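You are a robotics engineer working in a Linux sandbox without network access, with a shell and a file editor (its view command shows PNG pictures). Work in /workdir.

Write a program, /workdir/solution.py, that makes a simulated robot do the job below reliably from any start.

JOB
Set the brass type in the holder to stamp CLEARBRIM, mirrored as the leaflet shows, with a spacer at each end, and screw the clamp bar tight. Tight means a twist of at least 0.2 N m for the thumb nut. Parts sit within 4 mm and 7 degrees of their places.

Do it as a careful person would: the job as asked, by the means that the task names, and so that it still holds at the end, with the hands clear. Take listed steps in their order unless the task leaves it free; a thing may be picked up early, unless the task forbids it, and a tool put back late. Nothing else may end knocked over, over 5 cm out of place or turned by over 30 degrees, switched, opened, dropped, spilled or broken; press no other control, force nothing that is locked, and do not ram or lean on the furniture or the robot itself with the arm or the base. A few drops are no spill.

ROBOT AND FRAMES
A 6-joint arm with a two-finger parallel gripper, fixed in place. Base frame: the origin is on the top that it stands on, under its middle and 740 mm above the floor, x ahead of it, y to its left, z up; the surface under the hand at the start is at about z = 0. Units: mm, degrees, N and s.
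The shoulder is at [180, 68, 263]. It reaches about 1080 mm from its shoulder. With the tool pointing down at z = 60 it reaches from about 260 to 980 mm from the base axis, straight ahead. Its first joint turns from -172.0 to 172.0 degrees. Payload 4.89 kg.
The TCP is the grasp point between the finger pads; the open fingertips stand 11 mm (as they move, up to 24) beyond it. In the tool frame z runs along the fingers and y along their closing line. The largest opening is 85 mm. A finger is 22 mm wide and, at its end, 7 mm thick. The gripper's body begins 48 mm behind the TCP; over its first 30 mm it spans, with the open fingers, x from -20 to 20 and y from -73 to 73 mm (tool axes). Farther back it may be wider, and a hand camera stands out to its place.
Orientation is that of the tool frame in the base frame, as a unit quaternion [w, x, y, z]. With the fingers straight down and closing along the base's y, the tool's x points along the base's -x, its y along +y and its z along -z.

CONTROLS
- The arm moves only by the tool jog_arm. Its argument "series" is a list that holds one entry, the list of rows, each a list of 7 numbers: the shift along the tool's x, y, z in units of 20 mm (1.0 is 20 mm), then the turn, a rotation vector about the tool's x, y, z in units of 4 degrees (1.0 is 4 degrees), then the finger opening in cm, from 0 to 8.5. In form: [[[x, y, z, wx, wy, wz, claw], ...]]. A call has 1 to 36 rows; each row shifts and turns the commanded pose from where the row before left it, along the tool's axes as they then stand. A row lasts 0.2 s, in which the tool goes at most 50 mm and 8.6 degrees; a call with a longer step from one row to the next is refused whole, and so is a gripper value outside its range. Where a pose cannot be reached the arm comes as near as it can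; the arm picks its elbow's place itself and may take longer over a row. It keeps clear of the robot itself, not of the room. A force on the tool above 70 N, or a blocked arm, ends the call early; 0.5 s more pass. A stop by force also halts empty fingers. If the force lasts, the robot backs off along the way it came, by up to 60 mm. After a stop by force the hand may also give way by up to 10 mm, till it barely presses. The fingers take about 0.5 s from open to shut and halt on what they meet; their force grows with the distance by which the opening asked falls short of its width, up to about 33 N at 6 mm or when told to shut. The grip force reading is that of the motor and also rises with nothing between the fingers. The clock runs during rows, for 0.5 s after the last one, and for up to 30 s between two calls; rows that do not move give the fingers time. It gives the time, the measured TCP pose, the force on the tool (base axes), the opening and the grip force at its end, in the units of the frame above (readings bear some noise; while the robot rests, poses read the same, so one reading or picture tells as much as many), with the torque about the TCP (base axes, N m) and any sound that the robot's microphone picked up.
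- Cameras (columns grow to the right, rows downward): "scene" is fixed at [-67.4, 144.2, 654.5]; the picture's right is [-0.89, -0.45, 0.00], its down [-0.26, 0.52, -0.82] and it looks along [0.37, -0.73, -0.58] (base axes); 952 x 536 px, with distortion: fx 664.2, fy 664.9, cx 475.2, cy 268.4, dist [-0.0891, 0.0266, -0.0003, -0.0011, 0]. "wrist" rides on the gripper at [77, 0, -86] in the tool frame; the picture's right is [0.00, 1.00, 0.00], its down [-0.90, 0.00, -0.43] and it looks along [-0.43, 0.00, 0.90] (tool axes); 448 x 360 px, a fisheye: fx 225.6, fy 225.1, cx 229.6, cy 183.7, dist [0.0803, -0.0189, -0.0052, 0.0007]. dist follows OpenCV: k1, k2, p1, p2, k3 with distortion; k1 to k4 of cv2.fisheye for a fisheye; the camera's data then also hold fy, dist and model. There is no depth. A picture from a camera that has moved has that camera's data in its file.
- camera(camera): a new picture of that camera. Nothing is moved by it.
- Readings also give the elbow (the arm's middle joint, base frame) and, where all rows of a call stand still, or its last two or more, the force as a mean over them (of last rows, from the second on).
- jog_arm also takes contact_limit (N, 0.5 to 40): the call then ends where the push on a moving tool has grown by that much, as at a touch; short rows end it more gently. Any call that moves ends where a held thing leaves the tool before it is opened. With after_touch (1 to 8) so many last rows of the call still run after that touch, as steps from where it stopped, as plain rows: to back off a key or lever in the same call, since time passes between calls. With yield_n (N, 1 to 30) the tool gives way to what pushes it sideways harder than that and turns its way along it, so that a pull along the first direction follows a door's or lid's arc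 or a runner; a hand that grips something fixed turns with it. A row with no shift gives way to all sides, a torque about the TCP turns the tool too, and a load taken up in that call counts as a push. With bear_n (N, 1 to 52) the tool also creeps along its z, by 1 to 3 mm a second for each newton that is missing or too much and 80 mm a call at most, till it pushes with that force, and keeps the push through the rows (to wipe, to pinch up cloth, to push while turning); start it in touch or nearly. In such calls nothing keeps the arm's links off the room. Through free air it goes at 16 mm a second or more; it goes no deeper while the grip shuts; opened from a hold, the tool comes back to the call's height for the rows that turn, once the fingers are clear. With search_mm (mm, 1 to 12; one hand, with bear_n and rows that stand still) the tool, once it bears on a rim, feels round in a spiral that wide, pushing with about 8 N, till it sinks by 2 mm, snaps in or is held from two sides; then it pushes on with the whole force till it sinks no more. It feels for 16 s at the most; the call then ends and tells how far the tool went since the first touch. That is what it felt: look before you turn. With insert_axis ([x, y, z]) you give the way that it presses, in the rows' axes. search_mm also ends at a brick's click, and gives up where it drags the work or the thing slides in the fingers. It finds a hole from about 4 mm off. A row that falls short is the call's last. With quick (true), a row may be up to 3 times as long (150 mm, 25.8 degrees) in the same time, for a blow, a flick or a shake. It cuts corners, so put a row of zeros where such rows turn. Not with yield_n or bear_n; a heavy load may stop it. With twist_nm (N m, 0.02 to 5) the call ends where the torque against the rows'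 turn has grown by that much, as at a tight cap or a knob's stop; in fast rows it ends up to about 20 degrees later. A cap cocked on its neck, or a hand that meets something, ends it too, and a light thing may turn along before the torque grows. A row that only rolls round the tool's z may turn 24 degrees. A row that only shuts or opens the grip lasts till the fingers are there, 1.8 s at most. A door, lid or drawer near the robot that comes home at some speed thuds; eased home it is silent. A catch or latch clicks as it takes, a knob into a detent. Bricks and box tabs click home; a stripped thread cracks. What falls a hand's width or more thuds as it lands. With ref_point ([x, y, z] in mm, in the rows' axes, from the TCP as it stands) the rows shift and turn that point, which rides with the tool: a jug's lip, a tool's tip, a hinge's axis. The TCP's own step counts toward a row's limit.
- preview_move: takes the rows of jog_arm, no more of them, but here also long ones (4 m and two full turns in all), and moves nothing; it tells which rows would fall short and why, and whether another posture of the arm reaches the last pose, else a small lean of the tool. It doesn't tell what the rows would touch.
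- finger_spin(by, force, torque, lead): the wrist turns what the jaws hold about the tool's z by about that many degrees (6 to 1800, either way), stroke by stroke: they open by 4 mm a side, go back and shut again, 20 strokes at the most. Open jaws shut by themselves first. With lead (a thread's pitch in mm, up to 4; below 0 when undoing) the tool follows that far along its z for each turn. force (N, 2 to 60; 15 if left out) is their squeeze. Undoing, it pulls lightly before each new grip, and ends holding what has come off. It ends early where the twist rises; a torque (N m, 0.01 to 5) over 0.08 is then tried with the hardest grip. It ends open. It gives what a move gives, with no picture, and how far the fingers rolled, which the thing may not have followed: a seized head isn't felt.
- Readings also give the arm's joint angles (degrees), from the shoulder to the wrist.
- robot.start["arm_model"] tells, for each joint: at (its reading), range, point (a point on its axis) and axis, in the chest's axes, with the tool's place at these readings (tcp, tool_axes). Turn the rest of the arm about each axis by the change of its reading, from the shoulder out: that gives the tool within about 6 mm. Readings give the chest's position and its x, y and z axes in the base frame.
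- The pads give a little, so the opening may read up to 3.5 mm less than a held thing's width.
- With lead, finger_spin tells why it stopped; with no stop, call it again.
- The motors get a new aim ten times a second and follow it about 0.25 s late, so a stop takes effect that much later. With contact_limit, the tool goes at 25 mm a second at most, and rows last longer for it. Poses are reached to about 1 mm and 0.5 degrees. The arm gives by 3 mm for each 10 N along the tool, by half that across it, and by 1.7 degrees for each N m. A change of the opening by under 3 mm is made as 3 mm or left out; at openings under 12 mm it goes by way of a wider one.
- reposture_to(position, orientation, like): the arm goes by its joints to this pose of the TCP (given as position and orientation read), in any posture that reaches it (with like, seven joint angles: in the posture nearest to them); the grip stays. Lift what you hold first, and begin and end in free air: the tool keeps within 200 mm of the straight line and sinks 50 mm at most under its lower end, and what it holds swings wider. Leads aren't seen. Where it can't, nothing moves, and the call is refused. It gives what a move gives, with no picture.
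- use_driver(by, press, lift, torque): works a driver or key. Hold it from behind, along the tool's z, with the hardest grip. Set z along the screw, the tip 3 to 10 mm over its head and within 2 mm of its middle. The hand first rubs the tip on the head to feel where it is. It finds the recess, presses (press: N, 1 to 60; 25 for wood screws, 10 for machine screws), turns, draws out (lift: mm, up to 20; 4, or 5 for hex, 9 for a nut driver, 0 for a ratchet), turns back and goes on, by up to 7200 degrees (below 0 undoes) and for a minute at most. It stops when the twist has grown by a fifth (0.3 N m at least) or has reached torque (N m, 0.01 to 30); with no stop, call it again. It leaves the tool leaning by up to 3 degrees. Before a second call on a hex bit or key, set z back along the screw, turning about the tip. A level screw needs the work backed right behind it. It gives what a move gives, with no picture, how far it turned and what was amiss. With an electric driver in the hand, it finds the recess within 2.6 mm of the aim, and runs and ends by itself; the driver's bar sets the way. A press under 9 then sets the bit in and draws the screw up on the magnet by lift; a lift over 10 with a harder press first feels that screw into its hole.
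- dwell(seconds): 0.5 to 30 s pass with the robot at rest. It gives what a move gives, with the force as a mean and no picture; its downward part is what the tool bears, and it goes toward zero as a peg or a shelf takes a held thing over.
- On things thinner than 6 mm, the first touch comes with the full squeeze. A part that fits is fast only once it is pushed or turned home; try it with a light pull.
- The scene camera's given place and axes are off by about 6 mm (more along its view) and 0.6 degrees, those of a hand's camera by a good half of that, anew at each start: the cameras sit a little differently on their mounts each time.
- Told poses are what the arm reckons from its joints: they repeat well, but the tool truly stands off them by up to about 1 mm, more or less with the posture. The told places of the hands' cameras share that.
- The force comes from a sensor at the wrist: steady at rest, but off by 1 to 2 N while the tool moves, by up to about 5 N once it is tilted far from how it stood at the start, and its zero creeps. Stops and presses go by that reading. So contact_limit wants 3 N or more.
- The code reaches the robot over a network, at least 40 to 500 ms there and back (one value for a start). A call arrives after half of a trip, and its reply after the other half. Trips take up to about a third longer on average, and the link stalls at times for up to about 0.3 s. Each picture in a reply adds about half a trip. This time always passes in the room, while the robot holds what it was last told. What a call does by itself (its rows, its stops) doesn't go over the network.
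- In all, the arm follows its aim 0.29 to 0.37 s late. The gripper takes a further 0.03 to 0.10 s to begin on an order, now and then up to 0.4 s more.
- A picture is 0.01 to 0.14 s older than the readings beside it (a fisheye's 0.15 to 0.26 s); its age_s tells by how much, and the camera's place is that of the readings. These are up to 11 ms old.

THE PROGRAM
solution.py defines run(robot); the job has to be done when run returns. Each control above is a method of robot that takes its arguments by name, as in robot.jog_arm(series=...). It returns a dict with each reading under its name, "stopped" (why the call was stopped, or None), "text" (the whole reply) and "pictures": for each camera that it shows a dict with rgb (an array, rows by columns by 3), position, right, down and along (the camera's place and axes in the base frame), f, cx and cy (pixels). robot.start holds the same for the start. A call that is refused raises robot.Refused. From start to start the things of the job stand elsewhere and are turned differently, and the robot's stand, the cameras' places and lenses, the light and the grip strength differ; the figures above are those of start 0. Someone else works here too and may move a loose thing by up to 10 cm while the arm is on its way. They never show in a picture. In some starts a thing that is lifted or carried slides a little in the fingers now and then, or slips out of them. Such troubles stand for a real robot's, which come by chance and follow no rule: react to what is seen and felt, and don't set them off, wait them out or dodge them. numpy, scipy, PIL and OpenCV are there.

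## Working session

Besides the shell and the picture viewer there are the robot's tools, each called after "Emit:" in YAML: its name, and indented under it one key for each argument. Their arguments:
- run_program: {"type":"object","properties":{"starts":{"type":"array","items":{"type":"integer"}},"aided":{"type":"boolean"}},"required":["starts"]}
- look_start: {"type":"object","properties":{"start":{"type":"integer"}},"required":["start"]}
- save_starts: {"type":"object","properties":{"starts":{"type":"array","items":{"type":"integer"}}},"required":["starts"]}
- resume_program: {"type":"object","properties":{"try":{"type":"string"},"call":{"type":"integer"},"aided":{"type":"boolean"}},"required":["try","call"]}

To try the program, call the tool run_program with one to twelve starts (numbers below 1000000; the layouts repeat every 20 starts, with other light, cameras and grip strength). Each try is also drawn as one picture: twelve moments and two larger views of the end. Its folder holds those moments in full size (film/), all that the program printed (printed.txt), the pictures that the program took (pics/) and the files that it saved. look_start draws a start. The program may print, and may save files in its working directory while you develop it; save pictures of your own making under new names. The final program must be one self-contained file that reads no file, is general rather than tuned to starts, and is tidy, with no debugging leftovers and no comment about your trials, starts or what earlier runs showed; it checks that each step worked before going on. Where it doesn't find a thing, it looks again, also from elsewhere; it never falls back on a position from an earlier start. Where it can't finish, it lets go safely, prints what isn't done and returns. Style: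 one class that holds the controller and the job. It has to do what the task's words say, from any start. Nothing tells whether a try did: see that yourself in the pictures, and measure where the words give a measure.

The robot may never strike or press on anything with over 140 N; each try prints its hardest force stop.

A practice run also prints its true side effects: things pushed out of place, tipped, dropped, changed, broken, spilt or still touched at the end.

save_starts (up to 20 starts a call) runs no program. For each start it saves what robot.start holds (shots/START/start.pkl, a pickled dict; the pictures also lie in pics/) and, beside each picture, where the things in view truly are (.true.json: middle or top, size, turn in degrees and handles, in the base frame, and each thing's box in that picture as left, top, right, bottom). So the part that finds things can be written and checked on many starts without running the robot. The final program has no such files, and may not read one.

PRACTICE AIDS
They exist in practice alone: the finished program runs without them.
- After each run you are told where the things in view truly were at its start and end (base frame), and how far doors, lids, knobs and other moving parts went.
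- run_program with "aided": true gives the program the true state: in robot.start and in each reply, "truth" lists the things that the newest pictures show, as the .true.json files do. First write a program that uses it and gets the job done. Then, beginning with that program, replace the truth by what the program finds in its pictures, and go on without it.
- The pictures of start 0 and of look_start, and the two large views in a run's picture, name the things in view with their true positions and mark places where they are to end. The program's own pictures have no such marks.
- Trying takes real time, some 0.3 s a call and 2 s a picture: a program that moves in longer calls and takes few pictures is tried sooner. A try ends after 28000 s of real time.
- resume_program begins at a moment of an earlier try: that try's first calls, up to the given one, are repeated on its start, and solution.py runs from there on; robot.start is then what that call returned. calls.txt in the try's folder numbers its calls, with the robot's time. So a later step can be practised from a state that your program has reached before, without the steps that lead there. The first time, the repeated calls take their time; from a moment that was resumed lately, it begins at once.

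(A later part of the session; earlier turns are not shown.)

View /workdir/dev/z.png

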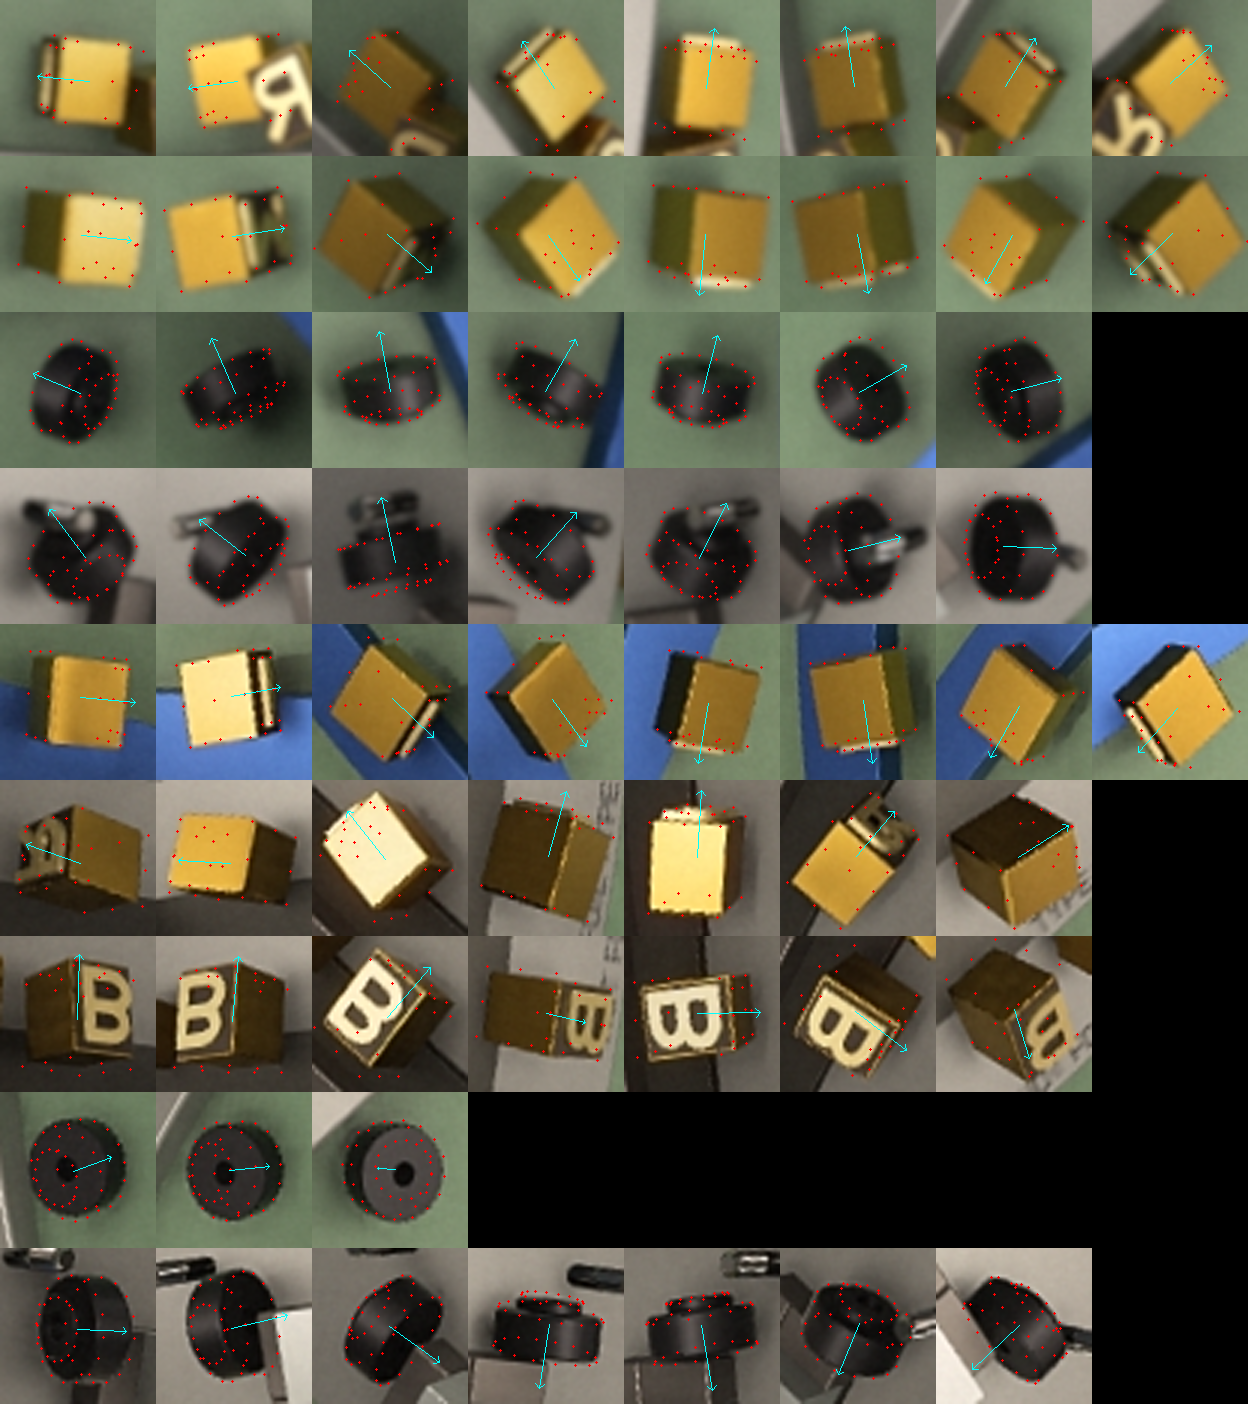

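```bash
cd /workdir/dev && wc -l p*.py && cat build.sh && cat p1_head.py
```

```text
  361 p1_head.py
  195 p2_scan.py
  159 p2b_body.py
  274 p3_arm.py
  389 p4_job.py
 1378 total
#!/bin/bash
cd /workdir/dev; cat p1_head.py p2_scan.py p2b_body.py p3_arm.py p4_job.py > sol.py
if [ "$1" = final ]; then cp sol.py ../solution.py; else cat sol.py $1 wrap.py > ../solution.py; fi
python3 -m py_compile ../solution.py
"""Sets the brass type for a word in the hot foil holder and screws the clamp bar down.

Units are mm, degrees and N. A pose is [x, y, z of the foot, yaw] in the base frame.
The holder's own x runs to the right as seen from its open front, its y towards its back wall.
"""
import functools
import itertools
import math
from types import SimpleNamespace as Record

import cv2
import numpy as np
from scipy.ndimage import map_coordinates, maximum_filter
from scipy.optimize import least_squares
from scipy.spatial.transform import Rotation

WORD = "CLEARBRIM"

# Holder, in its own frame.
PLATE_HALF, PLATE_TOP = (169.5, 41.6), 14.0
SLOT_END, SLOT_BACK, SLOT_FRONT, SLOT_FLOOR = 94.7, 20.1, -1.8, 17.8
WALL_END, WALL_BACK, WALL_TOP = 107.0, 32.2, 27.0
STUD_X, STUD_Y, STUD_TOP = 128.8, -15.0, 38.0
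THREAD = 6.2
TIGHT = 0.2
TRIES = 3

# Width, depth and height of the loose things.
TYPE_WIDTH = dict(A=20, B=17, C=18, E=16, I=12, L=15, M=23, P=16, R=17, T=19)
SIZE = {letter: (width, 21.0, 23.0) for letter, width in TYPE_WIDTH.items()}
SIZE.update(spacer=(16.0, 21.0, 19.0), nut=(25.6, 25.6, 13.0), bar=(297.0, 26.0, 12.0))
SYMMETRY = dict.fromkeys(TYPE_WIDTH, 360) | dict(I=180, spacer=180, bar=180, nut=15)
RELIEF, COLLAR = 2.3, 3.5
CARD_SLOPE = 0.43

# A spacer that has tipped over, and how it is turned.
SIZE.update({"spacer on its back": (16.0, 19.0, 21.0), "spacer on its side": (19.0, 21.0, 16.0)})
LYING = {"spacer on its back": [90, 0, 0], "spacer on its side": [0, 90, 0]}

# Hand and arm. The "tip" is the point between the ends of the nearly shut fingers.
TIP, FINGER_HALF = 24.0, 11.0
LENS_AT = np.array([77.0, 0.0, -85.0])
WRIST_RANGE = 168.0
HOVER, CARRY = 55.0, 46.0
UP = np.array([0.0, 0.0, 1.0])

SCAN_STEP = 1.2
NEAR, ANY, FAR = -1, 0, 1
COMPASS = np.array([[math.cos(k * math.pi / 12), math.sin(k * math.pi / 12)] for k in range(24)])


def arc(x, y, rx, ry, start, end, steps=8):
    angles = np.radians(np.linspace(start, end, steps + 1))
    return list(zip(x + rx * np.cos(angles), y + ry * np.sin(angles)))


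def bowl(stem, reach, top, bottom, rx):
    """The belly of a mirrored B, P or R."""
    return [(stem, top), *arc(reach + rx, (top + bottom) / 2, rx, (top - bottom) / 2, 90, 270), (stem, bottom)]


# Centre lines of the mirrored letters, as they stand in the holder.
STROKES = {
    "A": [[(-7.4, -8.3), (-0.45, 7), (0.45, 7), (7.4, -8.3)], [(-4.5, -2.9), (4.5, -2.9)]],
    "B": [[(5.5, -7), *bowl(5.5, -4.5, 7, 0.3, 4.1)], bowl(5.5, -5.5, 0.3, -7, 4.1)],
    "C": [arc(-0.8, 0, 6.8, 7, -149, 149, 16)],
    "E": [[(-6.6, 7), (5, 7), (5, -7), (-6.6, -7)], [(5, 0), (-4.6, 0)]],
    "I": [[(0, -8.6), (0, 8.6)]],
    "L": [[(4.5, 8.6), (4.5, -7), (-6.1, -7)]],
    "M": [[(-8.4, -8.6), (-8.4, 7.1), (-7.6, 7.1), (0, -3.4), (7.6, 7.1), (8.4, 7.1), (8.4, -8.6)]],
    "P": [[(4.8, -8.6), *bowl(4.8, -4.9, 7, -1.1, 4.1)]],
    "R": [[(5.5, -8.6), *bowl(5.5, -5.4, 7, -0.6, 4.5)], [(0.3, -0.6), (-6.5, -7.9)]],
    "T": [[(-7.8, 7), (7.8, 7)], [(0, 7), (0, -8.6)]],
}


# ---------------------------------------------------------------- geometry

def wrap(angle, period=360.0):
    return (angle + period / 2) % period - period / 2


def spin(yaw):
    c, s = math.cos(math.radians(yaw)), math.sin(math.radians(yaw))
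    return np.array([[c, -s, 0.0], [s, c, 0.0], [0.0, 0.0, 1.0]])


def turn(degrees):
    """Matrix of a rotation vector."""
    return Rotation.from_rotvec(degrees, degrees=True).as_matrix()


def turn_between(first, second):
    """Rotation vector that leads from the first axes to the second, in the first ones."""
    return Rotation.from_matrix(first.T @ second).as_rotvec(degrees=True)


def pointing_down(yaw):
    """Tool axes with the fingers down and the camera on the side of the given yaw."""
    return spin(yaw) @ np.diag([1.0, -1.0, -1.0])


def yaw_of(axes):
    return math.degrees(math.atan2(axes[0, 1], -axes[1, 1]))


def to_base(pose, points):
    return np.asarray(points, float) @ spin(pose[3]).T + pose[:3]


def to_local(pose, points):
    return (np.asarray(points, float) - pose[:3]) @ spin(pose[3])


def grid(half_x, half_y, step, z=0.0):
    """Level points around the origin, with x along the columns and y along the rows."""
    nx, ny = int(half_x / step), int(half_y / step)
    x, y = np.meshgrid(np.arange(-nx, nx + 1) * step, np.arange(-ny, ny + 1) * step)
    return np.stack([x, y, np.full(x.shape, float(z))], -1)


def within(points, half_x, y_from, y_to):
    return (abs(points[..., 0]) <= half_x) & (points[..., 1] >= y_from) & (points[..., 1] <= y_to)


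# ---------------------------------------------------------------- cameras

def read_picture(picture):
    left, _, right = np.linalg.svd(np.array([picture["right"], picture["down"], picture["along"]], float).T)
    return Record(rgb=np.asarray(picture["rgb"], np.float32), origin=np.array(picture["position"], float),
                  axes=left @ right, focal=np.array([picture["f"], picture.get("fy", picture["f"])]),
                  centre=np.array([picture["cx"], picture["cy"]]), dist=np.array(picture.get("dist", [0.0] * 5)),
                  fisheye=picture.get("model") == "fisheye", tip=None)


def changed(record, **fields):
    return Record(**{**vars(record), **fields})


def remounted(view, mount):
    """The view with its camera shifted and turned along its own axes."""
    return changed(view, origin=view.origin + view.axes @ mount[:3], axes=view.axes @ turn(mount[3:]))


def project(view, points):
    q = (points - view.origin) @ view.axes
    k = view.dist
    if view.fisheye:
        radius = np.hypot(q[..., 0], q[..., 1]) + 1e-9
        angle = np.arctan2(radius, q[..., 2])
        s = angle ** 2
        flat = q[..., :2] * (angle * (1 + s * (k[0] + s * (k[1] + s * (k[2] + s * k[3])))) / radius)[..., None]
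    else:
        x, y = np.moveaxis(np.clip(q[..., :2] / np.maximum(q[..., 2:], 1.0), -1.3, 1.3), -1, 0)
        s = x * x + y * y
        gain = 1 + s * (k[0] + s * (k[1] + s * k[4]))
        flat = np.stack([x * gain + 2 * k[2] * x * y + k[3] * (s + 2 * x * x),
                         y * gain + 2 * k[3] * x * y + k[2] * (s + 2 * y * y)], -1)
    return flat * view.focal + view.centre


def in_sight(view, points):
    """Which points lie in the picture and are not hidden by the hand."""
    pixels = project(view, points)
    seen = (pixels > 3).all(-1) & (pixels < np.array(view.rgb.shape[1::-1]) - 4).all(-1)
    if view.tip is None:
        return seen
    lens = (view.origin - view.tip) @ view.tool
    ray = (points - view.origin) @ view.tool
    inward = np.maximum(-ray[..., 0], 1e-6)
    last = np.minimum(np.minimum((lens[0] + FINGER_HALF) / inward, (1.5 - lens[2]) / np.maximum(ray[..., 2], 1e-6)), 1)
    fingers = (lens[0] - last * inward < FINGER_HALF + 1.5) & (abs(lens[1] + last * ray[..., 1]) > view.gap / 2 - 1)
    inside = np.linalg.norm((pixels - view.centre) / view.focal, axis=-1) < 1.1
    return seen & inside & ~fingers & (inward < 1.5 * ray[..., 2])


def colours_at(view, pixels):
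    rows_columns = [pixels[..., 1], pixels[..., 0]]
    return np.stack([map_coordinates(view.rgb[..., c], rows_columns, order=1, mode="nearest") for c in range(3)], -1)


def tones(view, points):
    """Brightness, redness and blueness at the points, as logarithms relative to the green bench."""
    logs = np.log(colours_at(view, project(view, points)) + 8)
    logs -= bench_colour(view)
    return logs.mean(-1), logs[..., 0] - logs[..., 1], logs[..., 2] - logs[..., 1]


def bench_colour(view):
    logs = np.log(view.rgb[::4, ::4].reshape(-1, 3) + 8)
    green = logs[:, 1] - logs[:, [0, 2]].max(1)
    return np.median(logs[green >= np.percentile(green, 85)], 0)


# ---------------------------------------------------------------- outlines

def line(start, end, count, side=ANY):
    """Points on an edge, each with its direction; the body lies to the left of it.

    A NEAR edge counts only where the body's side at it faces the camera, a FAR one only where it does not.
    """
    start, end = np.array(start, float), np.array(end, float)
    along = (end - start) / np.linalg.norm(end - start)
    return [[*(start + (end - start) * (i + 0.5) / count), *along, side] for i in range(count)]


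def circle(x, y, z, radius, count, side=ANY):
    return [[x + radius * math.cos(a), y + radius * math.sin(a), z, -math.sin(a), math.cos(a), 0, side]
            for a in np.arange(count) * 2 * math.pi / count]


def rectangle(half_x, half_y, z, count_x, count_y, side=ANY):
    x, y = half_x - 1.5, half_y - 1.5
    return (line((-x, -half_y, z), (x, -half_y, z), count_x, side)
            + line((half_x, -y, z), (half_x, y, z), count_y, side)
            + line((x, half_y, z), (-x, half_y, z), count_x, side)
            + line((-half_x, y, z), (-half_x, -y, z), count_y, side))


def holder_outline():
    (x, y), plate, wall = PLATE_HALF, PLATE_TOP - 0.35, WALL_TOP - 0.6
    rows = line((-x, -y, plate), (x, -y, plate), 28, FAR)
    rows += line((WALL_END - 4, WALL_BACK, wall), (4 - WALL_END, WALL_BACK, wall), 20, FAR)
    rows += line((-90, SLOT_BACK + 0.35, wall), (90, SLOT_BACK + 0.35, wall), 20)
    rows += line((-85, SLOT_FRONT, SLOT_FLOOR - 1.4), (85, SLOT_FRONT, SLOT_FLOOR - 1.4), 16)
    for end in (-1, 1):
        rows += line((end * x, -end * (y - 4), plate), (end * x, end * (y - 4), plate), 10, FAR)
        rows += line((end * 143 + 22, y, plate), (end * 143 - 22, y, plate), 6, FAR)
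        rows += line((end * WALL_END, 15 - 13 * end, wall), (end * WALL_END, 15 + 13 * end, wall), 8, FAR)
        rows += line((end * (SLOT_END + 0.5), 2, wall), (end * (SLOT_END + 0.5), 17, wall), 8)
        for screw_y in (-31, 31):
            rows += circle(end * 159.7, screw_y, PLATE_TOP + 0.7, 4.4, 12)
    return rows


OUTLINE = {
    "holder": np.array(holder_outline()),
    "bar": np.array(rectangle(148.4, 12.9, 11.8, 50, 8, FAR) + rectangle(148.4, 12.9, 0.2, 50, 8, NEAR)
                    + circle(-STUD_X, 0, 12, 3.6, 16) + circle(STUD_X, 0, 12, 3.6, 16)),
    "nut": np.array(circle(0, 0, 13, 12.6, 32) + circle(0, 0, 0.2, 12.6, 32, NEAR) + circle(0, 0, 13, 3.1, 12)),
    "spacer": np.array(rectangle(8, 10.5, 19, 8, 10)),
}


def visible_outline(view, outline, pose):
    """The outline's points that the view shows, their pixels, and the directions along and across the edge there."""
    points, along = to_base(pose, outline[:, :3]), outline[:, 3:6] @ spin(pose[3]).T
    side = np.where(((view.origin - points) * np.cross(along, UP)).sum(1) > 0, NEAR, FAR)
    usable = in_sight(view, points) & ((outline[:, 6] == ANY) | (outline[:, 6] == side))
    pixels = project(view, points[usable])
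    tangent = project(view, points[usable] + 0.5 * along[usable]) - pixels
    tangent /= np.linalg.norm(tangent, axis=1, keepdims=True)
    return outline[usable, :3], pixels, tangent, tangent[:, ::-1] * [-1, 1]


def align(view, outline, pose, span, turns=(0,)):
    """The pose, shifted by up to span and turned, at which the outline lies best on edges."""
    points, _, _, normal = visible_outline(view, outline, pose)
    shifts, merits = grid(span, span, 0.8).reshape(-1, 3), []
    for yaw in turns:
        pixels = project(view, to_base(np.add(pose, [0, 0, 0, yaw]), points) + shifts[:, None])
        slope = np.linalg.norm(colours_at(view, pixels + normal) - colours_at(view, pixels - normal), axis=-1)
        merits.append((slope / (slope + 25)).sum(1))
    best_turn, best_shift = np.unravel_index(np.argmax(merits), np.shape(merits))
    return np.add(pose, [*shifts[best_shift], turns[best_turn]])


def find_edges(view, outline, pose, reach):
    """Looks for the outline's edges up to reach pixels from where the pose puts them."""
    points, pixels, tangent, normal = visible_outline(view, outline, pose)
    steps = np.arange(-reach - 0.75, reach + 0.76, 0.25)
    across = pixels[:, None] + normal[:, None] * steps[:, None]
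    profile = sum(colours_at(view, across + k * tangent[:, None]) for k in (-0.8, 0, 0.8)) / 3
    slope = np.linalg.norm(profile[:, 6:] - profile[:, :-6], axis=-1)
    steps, rows = steps[3:-3], np.arange(len(pixels))
    peaks = (slope[:, 1:-1] >= slope[:, :-2]) & (slope[:, 1:-1] > slope[:, 2:])
    merit = peaks * slope[:, 1:-1] * np.exp(-(steps[1:-1] / reach) ** 2)
    best = merit.argmax(1) + 1
    before, top, after = (slope[rows, best + k] for k in (-1, 0, 1))
    offset = steps[best] + np.clip(0.125 * (after - before) / (2 * top - before - after + 1e-9), -0.25, 0.25)
    found = peaks.any(1) & (top > 5 + 0.05 * profile.mean((1, 2)))
    return Record(points=points[found], pixels=(pixels + normal * offset[:, None])[found],
                  normal=normal[found], sought=len(pixels))


def edge_errors(view, edges, pose):
    return ((project(view, to_base(pose, edges.points)) - edges.pixels) * edges.normal).sum(1)


def agreement(errors, edges):
    """The share of the edge points sought that lie where the fit puts them."""
    return np.sum(abs(errors) < 0.7) / max(sum(found.sought for found in edges), 12)


def fit_outline(views, outline, pose, reaches=(4, 2.5, 1.5), z_play=0.01):
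    """Moves the pose onto the edges in the views; also gives their agreement with it."""
    first = np.array(pose, float)
    for reach in reaches:
        edges = [find_edges(view, outline, pose, reach) for view in views]
        anchor = np.array([*pose[:2], first[2], pose[3]])

        def errors(step):
            misses = [edge_errors(view, found, anchor + step) for view, found in zip(views, edges)]
            return np.concatenate([*misses, step * [0.15, 0.15, 0, 0.05], np.full(16, 0.2 * step[2] / z_play)])

        result = least_squares(errors, np.zeros(4), loss="cauchy", f_scale=0.25 * reach, max_nfev=20)
        pose = anchor + result.x
    return pose, agreement(result.fun[:-20], edges)


# ---------------------------------------------------------------- searching

def holder_pattern(step):
    points = grid(PLATE_HALF[0] + 20, PLATE_HALF[1] + 20, step)
    plate = within(points, PLATE_HALF[0], -PLATE_HALF[1], PLATE_HALF[1])
    dark = 0.45 * within(points, WALL_END, SLOT_FRONT, WALL_BACK) + 0.55 * within(points, SLOT_END, SLOT_FRONT, SLOT_BACK)
    return np.dstack([plate, dark]).astype(np.float32)


def holder_features(view, points):
    light, red, blue = tones(view, points)
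    grey = np.clip(np.minimum(red, blue) / 0.18, 0, 1)
    around = cv2.GaussianBlur(light * grey, None, 7) / (cv2.GaussianBlur(grey, None, 7) + 0.05)
    return np.dstack([grey, grey * np.clip(1.5 * (around - light) + 0.2, 0, 1)])


def bar_pattern(step):
    return within(grid(170, 30, step), 148.5, -13, 13).astype(np.float32)


def bar_features(view, points):
    _, red, blue = tones(view, points)
    return np.clip((blue - red - 0.2) / 0.4, 0, 1)[..., None]


def search_pattern(view, features, pattern, middle, radius, step, yaws):
    """Best match of a pattern in the view as seen from above, at the height of middle: (score, pose)."""
    points = grid(radius, radius, step) + middle
    image = (features(view, points) * in_sight(view, points)[..., None]).astype(np.float32)
    half, best = (len(points) - 1) / 2, (-1.0, None)
    for yaw in yaws:
        turned = cv2.warpAffine(image, cv2.getRotationMatrix2D((half, half), yaw, 1), image.shape[:2])
        turned += np.indices(turned.shape).sum(0) % 2 * np.float32(0.1)
        _, score, _, corner = cv2.minMaxLoc(cv2.matchTemplate(turned, pattern, cv2.TM_CCOEFF_NORMED))
        if score > best[0]:
            at = (np.array(corner) + (np.array(pattern.shape[1::-1]) - 1) / 2 - half) * step
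            best = score, np.array([*to_base([*middle, yaw], [*at, 0])[:2], 0.0, yaw])
    return best


def search_holder(view, middle, radius, step, yaws):
    return search_pattern(view, holder_features, holder_pattern(step), [*middle[:2], SLOT_FLOOR], radius, step, yaws)


def search_bar(view, holder):
    def before_cards(view, points):
        return bar_features(view, points) * (to_local(holder, points)[..., 1:2] < 120)

    middle = to_base(holder, [0, -120, 10])
    score, pose = search_pattern(view, before_cards, bar_pattern(3), middle, 400, 3, range(0, 180, 3))
    return score, pose + holder[2] * np.array([0, 0, 1, 0])
```

```bash
cd /workdir/dev && cat p2_scan.py p2b_body.py
```

```text
# ---------------------------------------------------------------- small parts

def ink(letter, points, blur):
    """How far each point of the type's face belongs to the raised letter, from 0 to 1."""
    distance = np.full(points.shape[:-1], np.inf)
    for stroke in STROKES[letter]:
        for i, (start, end) in enumerate(zip(stroke, stroke[1:])):
            length = math.dist(start, end)
            heading = math.degrees(math.atan2(end[1] - start[1], end[0] - start[0]))
            along, aside, _ = np.moveaxis(to_local(np.array([*start, 0, heading]), points), -1, 0)
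            piece = np.hypot(along - np.clip(along, 0, length), aside) - 1.6
            piece = np.maximum(piece, -along) if i == 0 else piece
            piece = np.maximum(piece, along - length) if i == len(stroke) - 2 else piece
            distance = np.minimum(distance, piece)
    return 1 / (1 + np.exp(distance / blur))


def standard(values):
    values = values - values.mean()
    return values / (np.linalg.norm(values) + 1e-6)


def fit_letter(views, letter, pose, z_play=0.01):
    """Moves the pose onto the letter in the views; also gives the correlation with it."""
    face = grid(TYPE_WIDTH[letter] / 2 - 1.3, 9.2, 0.65, 23).reshape(-1, 3)
    pose = np.array(pose, float)
    samples = []
    for view in views:
        seen = face[in_sight(view, to_base(pose, face))]
        if len(seen) < 0.6 * len(face):
            return pose, 0.0
        blur = 0.55 * np.linalg.norm(view.origin - pose[:3]) / view.focal[0]
        samples.append((view, view.rgb.mean(2, dtype=float), seen, standard(ink(letter, seen, blur))))

    def errors(step):
        misses = []
        for view, grey, seen, wanted in samples:
            pixels = project(view, to_base(pose + step, seen))
            misses.append(standard(map_coordinates(grey, pixels.T[::-1], order=1, mode="nearest")) - wanted)
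        return np.concatenate([*misses, [0.08 * step[2] / z_play]])

    result = least_squares(errors, np.zeros(4), x_scale=[1, 1, 1, 5], max_nfev=25, xtol=1e-3, ftol=1e-4)
    return pose + result.x, 1 - np.sum(result.fun[:-1] ** 2) / (2 * len(views))


def fit_thing(views, kind, pose, z_play=0.01):
    if kind in STROKES:
        return fit_letter(views, kind, pose, z_play)
    return fit_outline(views, OUTLINE[kind], pose, z_play=z_play)


def peaks_of(score, least, spacing):
    return [tuple(at) for at in np.argwhere((score >= maximum_filter(score, spacing)) & (score > least))]


def disc_mean(image, radius):
    disc = np.linalg.norm(grid(radius, radius, SCAN_STEP), axis=-1) <= radius
    return cv2.filter2D(image, -1, disc / disc.sum())


@functools.cache
def letter_kernel(letter, yaw):
    face = grid(10, 10, SCAN_STEP) @ spin(yaw)
    disc = np.linalg.norm(face, axis=-1) <= 10
    shape = np.where(abs(face[..., 0]) < TYPE_WIDTH[letter] / 2 - 1, ink(letter, face, 0.6), 0.35)
    return standard((shape - shape[disc].mean()) * disc).astype(np.float32)


def letter_guesses(light, red, blue):
    """Places in a picture from above that look like a brass letter: (row, column), letter, yaw."""
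    image, letters = np.exp(0.5 * light), list(TYPE_WIDTH)
    spread = np.sqrt(np.maximum(disc_mean(image ** 2, 10) - disc_mean(image, 10) ** 2, 0) + 0.004)
    gain = (disc_mean(red - blue, 12) > 0.08) * (disc_mean(red, 8) > 0.15) / spread * SCAN_STEP / math.sqrt(100 * math.pi)
    scores, yaws = np.zeros((2, len(letters), *image.shape))
    for (k, letter), yaw in itertools.product(enumerate(letters), range(0, 360, 12)):
        match = cv2.filter2D(image, -1, letter_kernel(letter, yaw)) * gain
        yaws[k][match > scores[k]] = yaw
        scores[k] = np.maximum(scores[k], match)
    for row, column in peaks_of(scores.max(0), 0.55, 9):
        top, left = max(row - 3, 0), max(column - 3, 0)
        near = scores[:, top:row + 4, left:column + 4]
        for k in np.argsort(-near.max((1, 2)))[:4]:
            at = tuple(np.unravel_index(near[k].argmax(), near[k].shape) + np.array([top, left]))
            yield at, letters[k], yaws[k][at]


def nut_guesses(light, red, blue):
    """Places where a dark grey disc of a nut's size lies."""
    dark = np.clip(np.minimum(red, blue) / 0.18, 0, 1) * np.clip(0.6 - light, 0, 1)
    contrast = disc_mean(dark, 11) + 1.8 * disc_mean(dark, 16) - 2.8 * disc_mean(dark, 20)
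    return [(at, "nut", 0.0) for at in peaks_of(contrast, 0.3, 17)]


def spacer_guesses(light, red, blue):
    """Places where a plain grey rectangle of a spacer's size has an edge on all four sides."""
    slopes = [np.gradient(cv2.GaussianBlur(image, None, 0.7)) for image in (light, 2 * red)]
    patch = grid(14, 14, SCAN_STEP)
    score, best_yaw = np.zeros_like(light), np.zeros_like(light)
    for yaw in range(0, 180, 10):
        local, sides = patch @ spin(yaw), []
        for axis, half in enumerate((8.0, 10.5)):
            dx, dy, _ = spin(yaw)[:, axis]
            slope = np.minimum(np.hypot(*(dx * by_column + dy * by_row for by_row, by_column in slopes)), 0.15)
            for side in (-half, half):
                kernel = np.exp(-(local[..., axis] - side) ** 2) * (abs(local[..., 1 - axis]) < 17 - half)
                sides.append(cv2.filter2D(slope, -1, kernel / kernel.sum()))
        match = np.min(sides, 0) + np.mean(sides, 0)
        best_yaw[match > score] = yaw
        score = np.maximum(score, match)
    plain = disc_mean(light ** 2, 5) - disc_mean(light, 5) ** 2 < 0.01
    score *= plain & (disc_mean(np.minimum(red, blue), 5) > 0.1) & (disc_mean(light, 5) > -0.3)
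    return [(at, "spacer", best_yaw[at]) for at in peaks_of(score, 0.1, 7)]


def supports(holder, place):
    """The heights at which a part may stand at this place."""
    local = to_local(holder, place)
    heights = [] if within(local, PLATE_HALF[0] + 3, -PLATE_HALF[1] - 3, PLATE_HALF[1] + 3) else [0.0]
    if within(local, SLOT_END, SLOT_FRONT, SLOT_BACK):
        heights += [SLOT_FLOOR]
    elif within(local, PLATE_HALF[0], -PLATE_HALF[1], PLATE_HALF[1]):
        heights += [PLATE_TOP]
    if within(local, 150, STUD_Y - 13, WALL_BACK):
        heights += [WALL_TOP]
    return heights


def is_brass(view, letter, pose):
    """Whether a type at this pose would have a brass rim, a bright letter and no bench showing in its face."""
    face = grid(TYPE_WIDTH[letter] / 2 - 2.5, 8, 1, 23)
    light, red, _ = tones(view, to_base(pose, face))
    _, rim_red, rim_blue = tones(view, to_base(pose, np.array(rectangle(TYPE_WIDTH[letter] / 2, 10.5, 21, 10, 10))[:, :3]))
    bright = light[ink(letter, face, 0.3) > 0.8].mean() > -0.2
    return bright and np.percentile(red, 15) > 0.1 and np.mean(rim_red - rim_blue) > 0.15


def looks_like(view, kind, pose, score):
    """Whether a fit is good and lies on something of that kind's colour."""
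    if kind in STROKES:
        return score > (0.94 if kind == "L" else 0.88) and is_brass(view, kind, pose)
    if kind == "bar":
        return score > 0.5
    light, red, blue = tones(view, to_base(pose, np.array(circle(0, 0, SIZE[kind][2], 8 if kind == "nut" else 5.5, 24))[:, :3]))
    grey = red.mean() > 0.1 and blue.mean() > 0.1 and light.std() < 0.12
    return grey and (score > 0.55 and light.mean() < 0.1 if kind == "nut" else score > 0.75 and light.mean() > -0.2)


def scan(view, holder):
    """The upright small parts that a wrist picture shows."""
    height = view.origin[2] - 22
    frame = np.array([*view.origin[:2], 22, yaw_of(view.tool)])
    points = to_base(frame, grid(0.62 * height, height, SCAN_STEP) - [0.2 * height, 0, 0])
    inner = cv2.erode(in_sight(view, points).astype(np.uint8), np.ones((11, 11)), borderValue=0) > 0
    shades, found, things = tones(view, points), [], []
    for at, kind, yaw in [*letter_guesses(*shades), *nut_guesses(*shades), *spacer_guesses(*shades)]:
        for foot in (0.0, PLATE_TOP, SLOT_FLOOR, WALL_TOP):
            top = view.origin + (points[at] - view.origin) * (view.origin[2] - holder[2] - foot - SIZE[kind][2]) / height
            if inner[at] and foot in supports(holder, top) and to_local(holder, top)[1] < 200:
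                guess = np.array([*top[:2], holder[2] + foot, frame[3] + yaw])
                if kind in STROKES and not is_brass(view, kind, guess):
                    continue
                guess = align(view, OUTLINE[kind], guess, 7) if kind == "nut" else guess
                pose, score = fit_thing([view], kind, guess)
                if looks_like(view, kind, pose, score) and math.dist(pose[:2], guess[:2]) < 3:
                    rank = score + (kind in STROKES) - 0.001 * foot * (foot != SLOT_FLOOR)
                    found.append((rank, points[at], Record(kind=kind, pose=pose, score=score)))
    found.sort(key=lambda entry: -entry[0])
    while found:
        _, place, thing = found[0]
        things.append(thing)
        found = [entry for entry in found if math.dist(entry[1], place) > 11]
    return things


def is_bench(view, points):
    _, red, blue = tones(view, points)
    return np.maximum(red, blue) < 0.1


def card_front(view, holder):
    """For each 5 mm along the holder, how far behind it the view shows the foot of a standing card."""
    local = grid(500, 110, 5) + [0, 180, 0]
    points = to_base(holder, local)
    covered = (~is_bench(view, points) & in_sight(view, points)).astype(np.uint8)
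    covered = cv2.morphologyEx(covered, cv2.MORPH_OPEN, np.ones((9, 15)), borderValue=0)
    return np.where(covered, local[..., 1] - 5, 300).min(0)


def hand_points(gap):
    """Points on the outside of the hand, from the tip in the tool's axes."""
    rings = [(11.5, gap / 2 + out, 0) for out in (-0.5, 3, 6.7)] + [(11.5, gap / 2 + out, -6) for out in (10, 14.5)]
    rings += [(14, gap / 2 + 26, -38), (20, 52, -55), (20, 68, -75), (45, 45, -150)]
    points = [[x, side * y, z] for half, y, z in rings for x in np.linspace(-half, half, 9) for side in (-1, 1)]
    return np.array(points + [[97, y, -98] for y in (-22, 22)])


# ---------------------------------------------------------------- tumbled things
# A "body" is a thing in any attitude: its kind, its middle, and its own axes (z is its top).

@functools.cache
def shape_of(kind):
    """Points on a thing's corners and edges, about its middle."""
    x, y, z = np.divide(SIZE[kind], 2)
    if kind == "nut":
        return np.array([row[:3] for radius, at in ((x, z), (x, COLLAR - z), (7.5, -z)) for row in circle(0, 0, at, radius, 16)])
    layers = [(x, y, -z), (x, y, z - RELIEF), (x - 2.5, y - 2.5, z)] if kind in STROKES else [(x, y, -z), (x, y, z)]
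    return np.array([[i * x, j * y, z] for x, y, z in layers for i in (-1, 0, 1) for j in (-1, 0, 1) if i or j])


def body_of(thing):
    kind, attitude = ("spacer", turn(LYING[thing.kind])) if thing.kind in LYING else (thing.kind, np.eye(3))
    return Record(kind=kind, middle=thing.pose[:3] + SIZE[thing.kind][2] / 2 * UP, axes=spin(thing.pose[3]) @ attitude)


def corners_of(body):
    return body.middle + shape_of(body.kind) @ body.axes.T


def hovering(body, tops):
    """How far a body is from resting on what is under it, up to 3 mm."""
    inner = 0.97 * corners_of(body) + 0.03 * body.middle
    return min(abs(np.min(inner[:, 2] - tops(inner)) - 0.3), 3)


def cast(origin, points, height):
    """Where the points appear on a level plane, seen from origin."""
    return (origin + (points - origin) * (origin[..., 2:] - height) / (origin[..., 2:] - points[..., 2:]))[..., :2]


def fill_hull(shape, cells):
    mask = np.zeros(shape, np.uint8)
    cv2.fillConvexPoly(mask, cv2.convexHull(np.rint(cells * 8).astype(np.int32)), 1, shift=3)
    return mask > 0


def disc(radius):
    return (np.linalg.norm(grid(radius, radius, 1), axis=-1) <= radius).astype(np.uint8)


def stains(view, kind, middle, half, step, solids):
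    """Maps the view round middle: what has the kind's colour and is no known solid, and what could hide such a thing."""
    points = grid(half, half, step) + middle
    light, red, blue = tones(view, points)
    if kind == "nut":
        around = cv2.morphologyEx(light.astype(np.float32), cv2.MORPH_CLOSE, disc(18 / step))
        coloured = (light < around - 0.45) & (light < -0.45)
    else:
        coloured = blue - red > 0.35 if kind == "bar" else (red - blue > 0.4) | (red - blue > 0.1) & (colours_at(view, project(view, points))[..., 0] > 245)
    hidden = ~in_sight(view, points)
    coloured &= ~hidden
    for solid_kind, corners in solids:
        shade = fill_hull(hidden.shape, (cast(view.origin, corners, middle[2]) - points[0, 0, :2]) / step)
        hidden |= shade & (corners[:, 2].max() > middle[2] - 4)
        if kind == solid_kind or kind in STROKES and solid_kind in STROKES:
            shade = cv2.dilate(shade.astype(np.uint8), disc(1.8 / step)) > 0
            coloured, hidden = coloured & ~shade, hidden | shade
    joined = cv2.morphologyEx(coloured.astype(np.uint8), cv2.MORPH_CLOSE, disc(2 / step))
    count, labels = cv2.connectedComponents(cv2.morphologyEx(joined, cv2.MORPH_OPEN, disc(2.2 / step)))
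    return Record(points=points, hidden=hidden, blobs=[labels == label for label in range(1, count)])


def silhouette(view, kind, middle, solids):
    """How far the thing near middle reaches in each direction in this view, and a map of how far a point is outside it."""
    length = max(SIZE[kind])
    step = 0.6 + length / 600
    marks = stains(view, kind, middle, 0.6 * length + 40, step, solids)
    near = np.linalg.norm(marks.points - middle, axis=-1) < 0.4 * length + 10
    blob = max(marks.blobs, key=lambda blob: np.sum(blob & near), default=~near)
    if np.sum(blob & near) * step ** 2 < 80:
        return None
    possible = fill_hull(blob.shape, np.argwhere(blob)[:, ::-1]) | marks.hidden
    return Record(view=view, origin=view.origin, corner=marks.points[0, 0, :2], step=step, hidden=marks.hidden,
                  centre=marks.points[blob].mean(0), reach=(marks.points[blob][:, :2] @ COMPASS.T).max(0),
                  outside=step * cv2.distanceTransform((~possible).astype(np.uint8), cv2.DIST_L2, 5))


def lettering(body, sights, height):
    """Above 0 where the body's top shows a letter in these sights, below 0 where it shows plain brass."""
    face = body.middle + grid(SIZE[body.kind][0] / 2 - 2.5, 8, 1, 10).reshape(-1, 3) @ body.axes.T
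    votes = weights = 0.0
    for sight in sights:
        ray = sight.origin - body.middle
        cells = np.rint((cast(sight.origin, face, height) - sight.corner) / sight.step).astype(int)
        shown = ~sight.hidden[tuple(np.clip(cells, 0, len(sight.hidden) - 1).T[::-1])]
        weight = (ray @ body.axes[:, 2] / np.linalg.norm(ray) - 0.25) * shown.mean()
        if weight > 0 and shown.mean() > 0.5:
            light, flat = tones(sight.view, face[shown])[0], np.column_stack([face[shown], np.ones(shown.sum())])
            texture = np.std(light - flat @ np.linalg.lstsq(flat, light)[0])
            votes += weight * np.clip(texture / 0.1 - 1, -1, 1)
            weights += weight
    return votes / (weights + 0.1)


def fit_body(views, kind, middle, solids, tops):
    """The body near middle whose silhouettes match the views best, and its mean miss in mm."""
    sights = [sight for sight in (silhouette(view, kind, middle, solids) for view in views) if sight]
    if len(sights) < 2:
        return None, math.inf
    origins, reaches, outside = (np.array([getattr(sight, name) for sight in sights]) for name in ("origin", "reach", "outside"))
    rays = np.array([sight.centre for sight in sights]) - origins
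    across = np.eye(3) - rays[:, :, None] * rays[:, None] / np.sum(rays ** 2, 1)[:, None, None]
    centre = np.linalg.solve(across.sum(0), np.einsum("nij,nj->i", across, origins))
    layers = np.repeat(np.arange(len(sights)), len(shape_of(kind)))

    def body_at(values, axes):
        return Record(kind=kind, middle=values[:3], axes=turn(values[3:]) @ axes)

    def errors(values, axes):
        flat = cast(origins[:, None], corners_of(body_at(values, axes)), middle[2])
        columns, rows = ((flat - sights[0].corner) / sights[0].step).reshape(-1, 2).T
        short = np.maximum(reaches - (flat @ COMPASS.T).max(1), 0).ravel()
        return np.concatenate([short, map_coordinates(outside, [layers, rows, columns], order=1, mode="nearest"), 0.1 * values[3:5]])

    fits = []
    for attitude, yaw in itertools.product(([0, 0, 0], [180, 0, 0], [90, 0, 0], [0, 90, 0]), range(0, 360, 30)):
        axes = spin(yaw) @ turn(attitude)
        result = least_squares(errors, [*centre, 0, 0, 0], args=(axes,), loss="soft_l1", f_scale=0.5, x_scale="jac", max_nfev=20)
        body = body_at(result.x, axes)
        cost = result.cost / len(sights) + 0.3 * hovering(body, tops)
        cost -= 1.5 * lettering(body, sights, middle[2]) if kind in STROKES else 0
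        fits.append((cost, body, result.fun.mean()))
    return min(fits, key=lambda fit: fit[0])[1:]


def fit_nut(views, middle, tops):
    """The nut near middle whose silhouettes stand out darkest against the views, and that contrast from 0 to 1."""
    step, contrasts = 0.5, []
    points = grid(60, 60, step) + middle
    for view in views:
        light, red, blue = tones(view, points)
        image = cv2.GaussianBlur(light - 1.5 * np.clip(np.minimum(red, blue), 0, 0.25), None, 1.5)
        by_row, by_column = np.gradient(image, step)
        slope = (np.dstack([by_column, by_row]) @ COMPASS.T) * in_sight(view, points)[..., None]
        contrasts.append(slope / (abs(slope) + 0.08))

    def best_of(centre, span, attitudes):
        shifts = np.array(list(itertools.product(np.linspace(-span, span, 13), repeat=3)))
        for axes in attitudes:
            corners, score = centre + shape_of("nut") @ axes.T, 0.0
            for view, contrast in zip(views, contrasts):
                rim = corners[(cast(view.origin, corners, middle[2]) @ COMPASS.T).argmax(0)]
                cells = np.rint((cast(view.origin, rim + shifts[:, None], middle[2]) - points[0, 0, :2]) / step).astype(int)
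                columns, rows = np.moveaxis(np.clip(cells, 0, len(points) - 1), -1, 0)
                score = score + contrast[rows, columns, np.arange(len(COMPASS))].mean(1) / len(views)
            yield score.max(), Record(kind="nut", middle=centre + shifts[score.argmax()], axes=axes)

    leans = [spin(yaw) @ turn([0, lean, 0]) for lean in range(0, 181, 30) for yaw in range(0, 360, 20 if lean % 180 else 360)]
    nudges = [turn([x, y, 0]) for x, y in itertools.product((-12, -6, 0, 6, 12), repeat=2)]
    fits = []
    for _, rough in sorted(best_of(middle, 13, leans), key=lambda fit: -fit[0])[:8]:
        score, body = max(best_of(rough.middle, 3, [rough.axes @ nudge for nudge in nudges]), key=lambda fit: fit[0])
        fits.append((score - 0.02 * hovering(body, tops), body))
    return max(fits, key=lambda fit: fit[0])[::-1]
```

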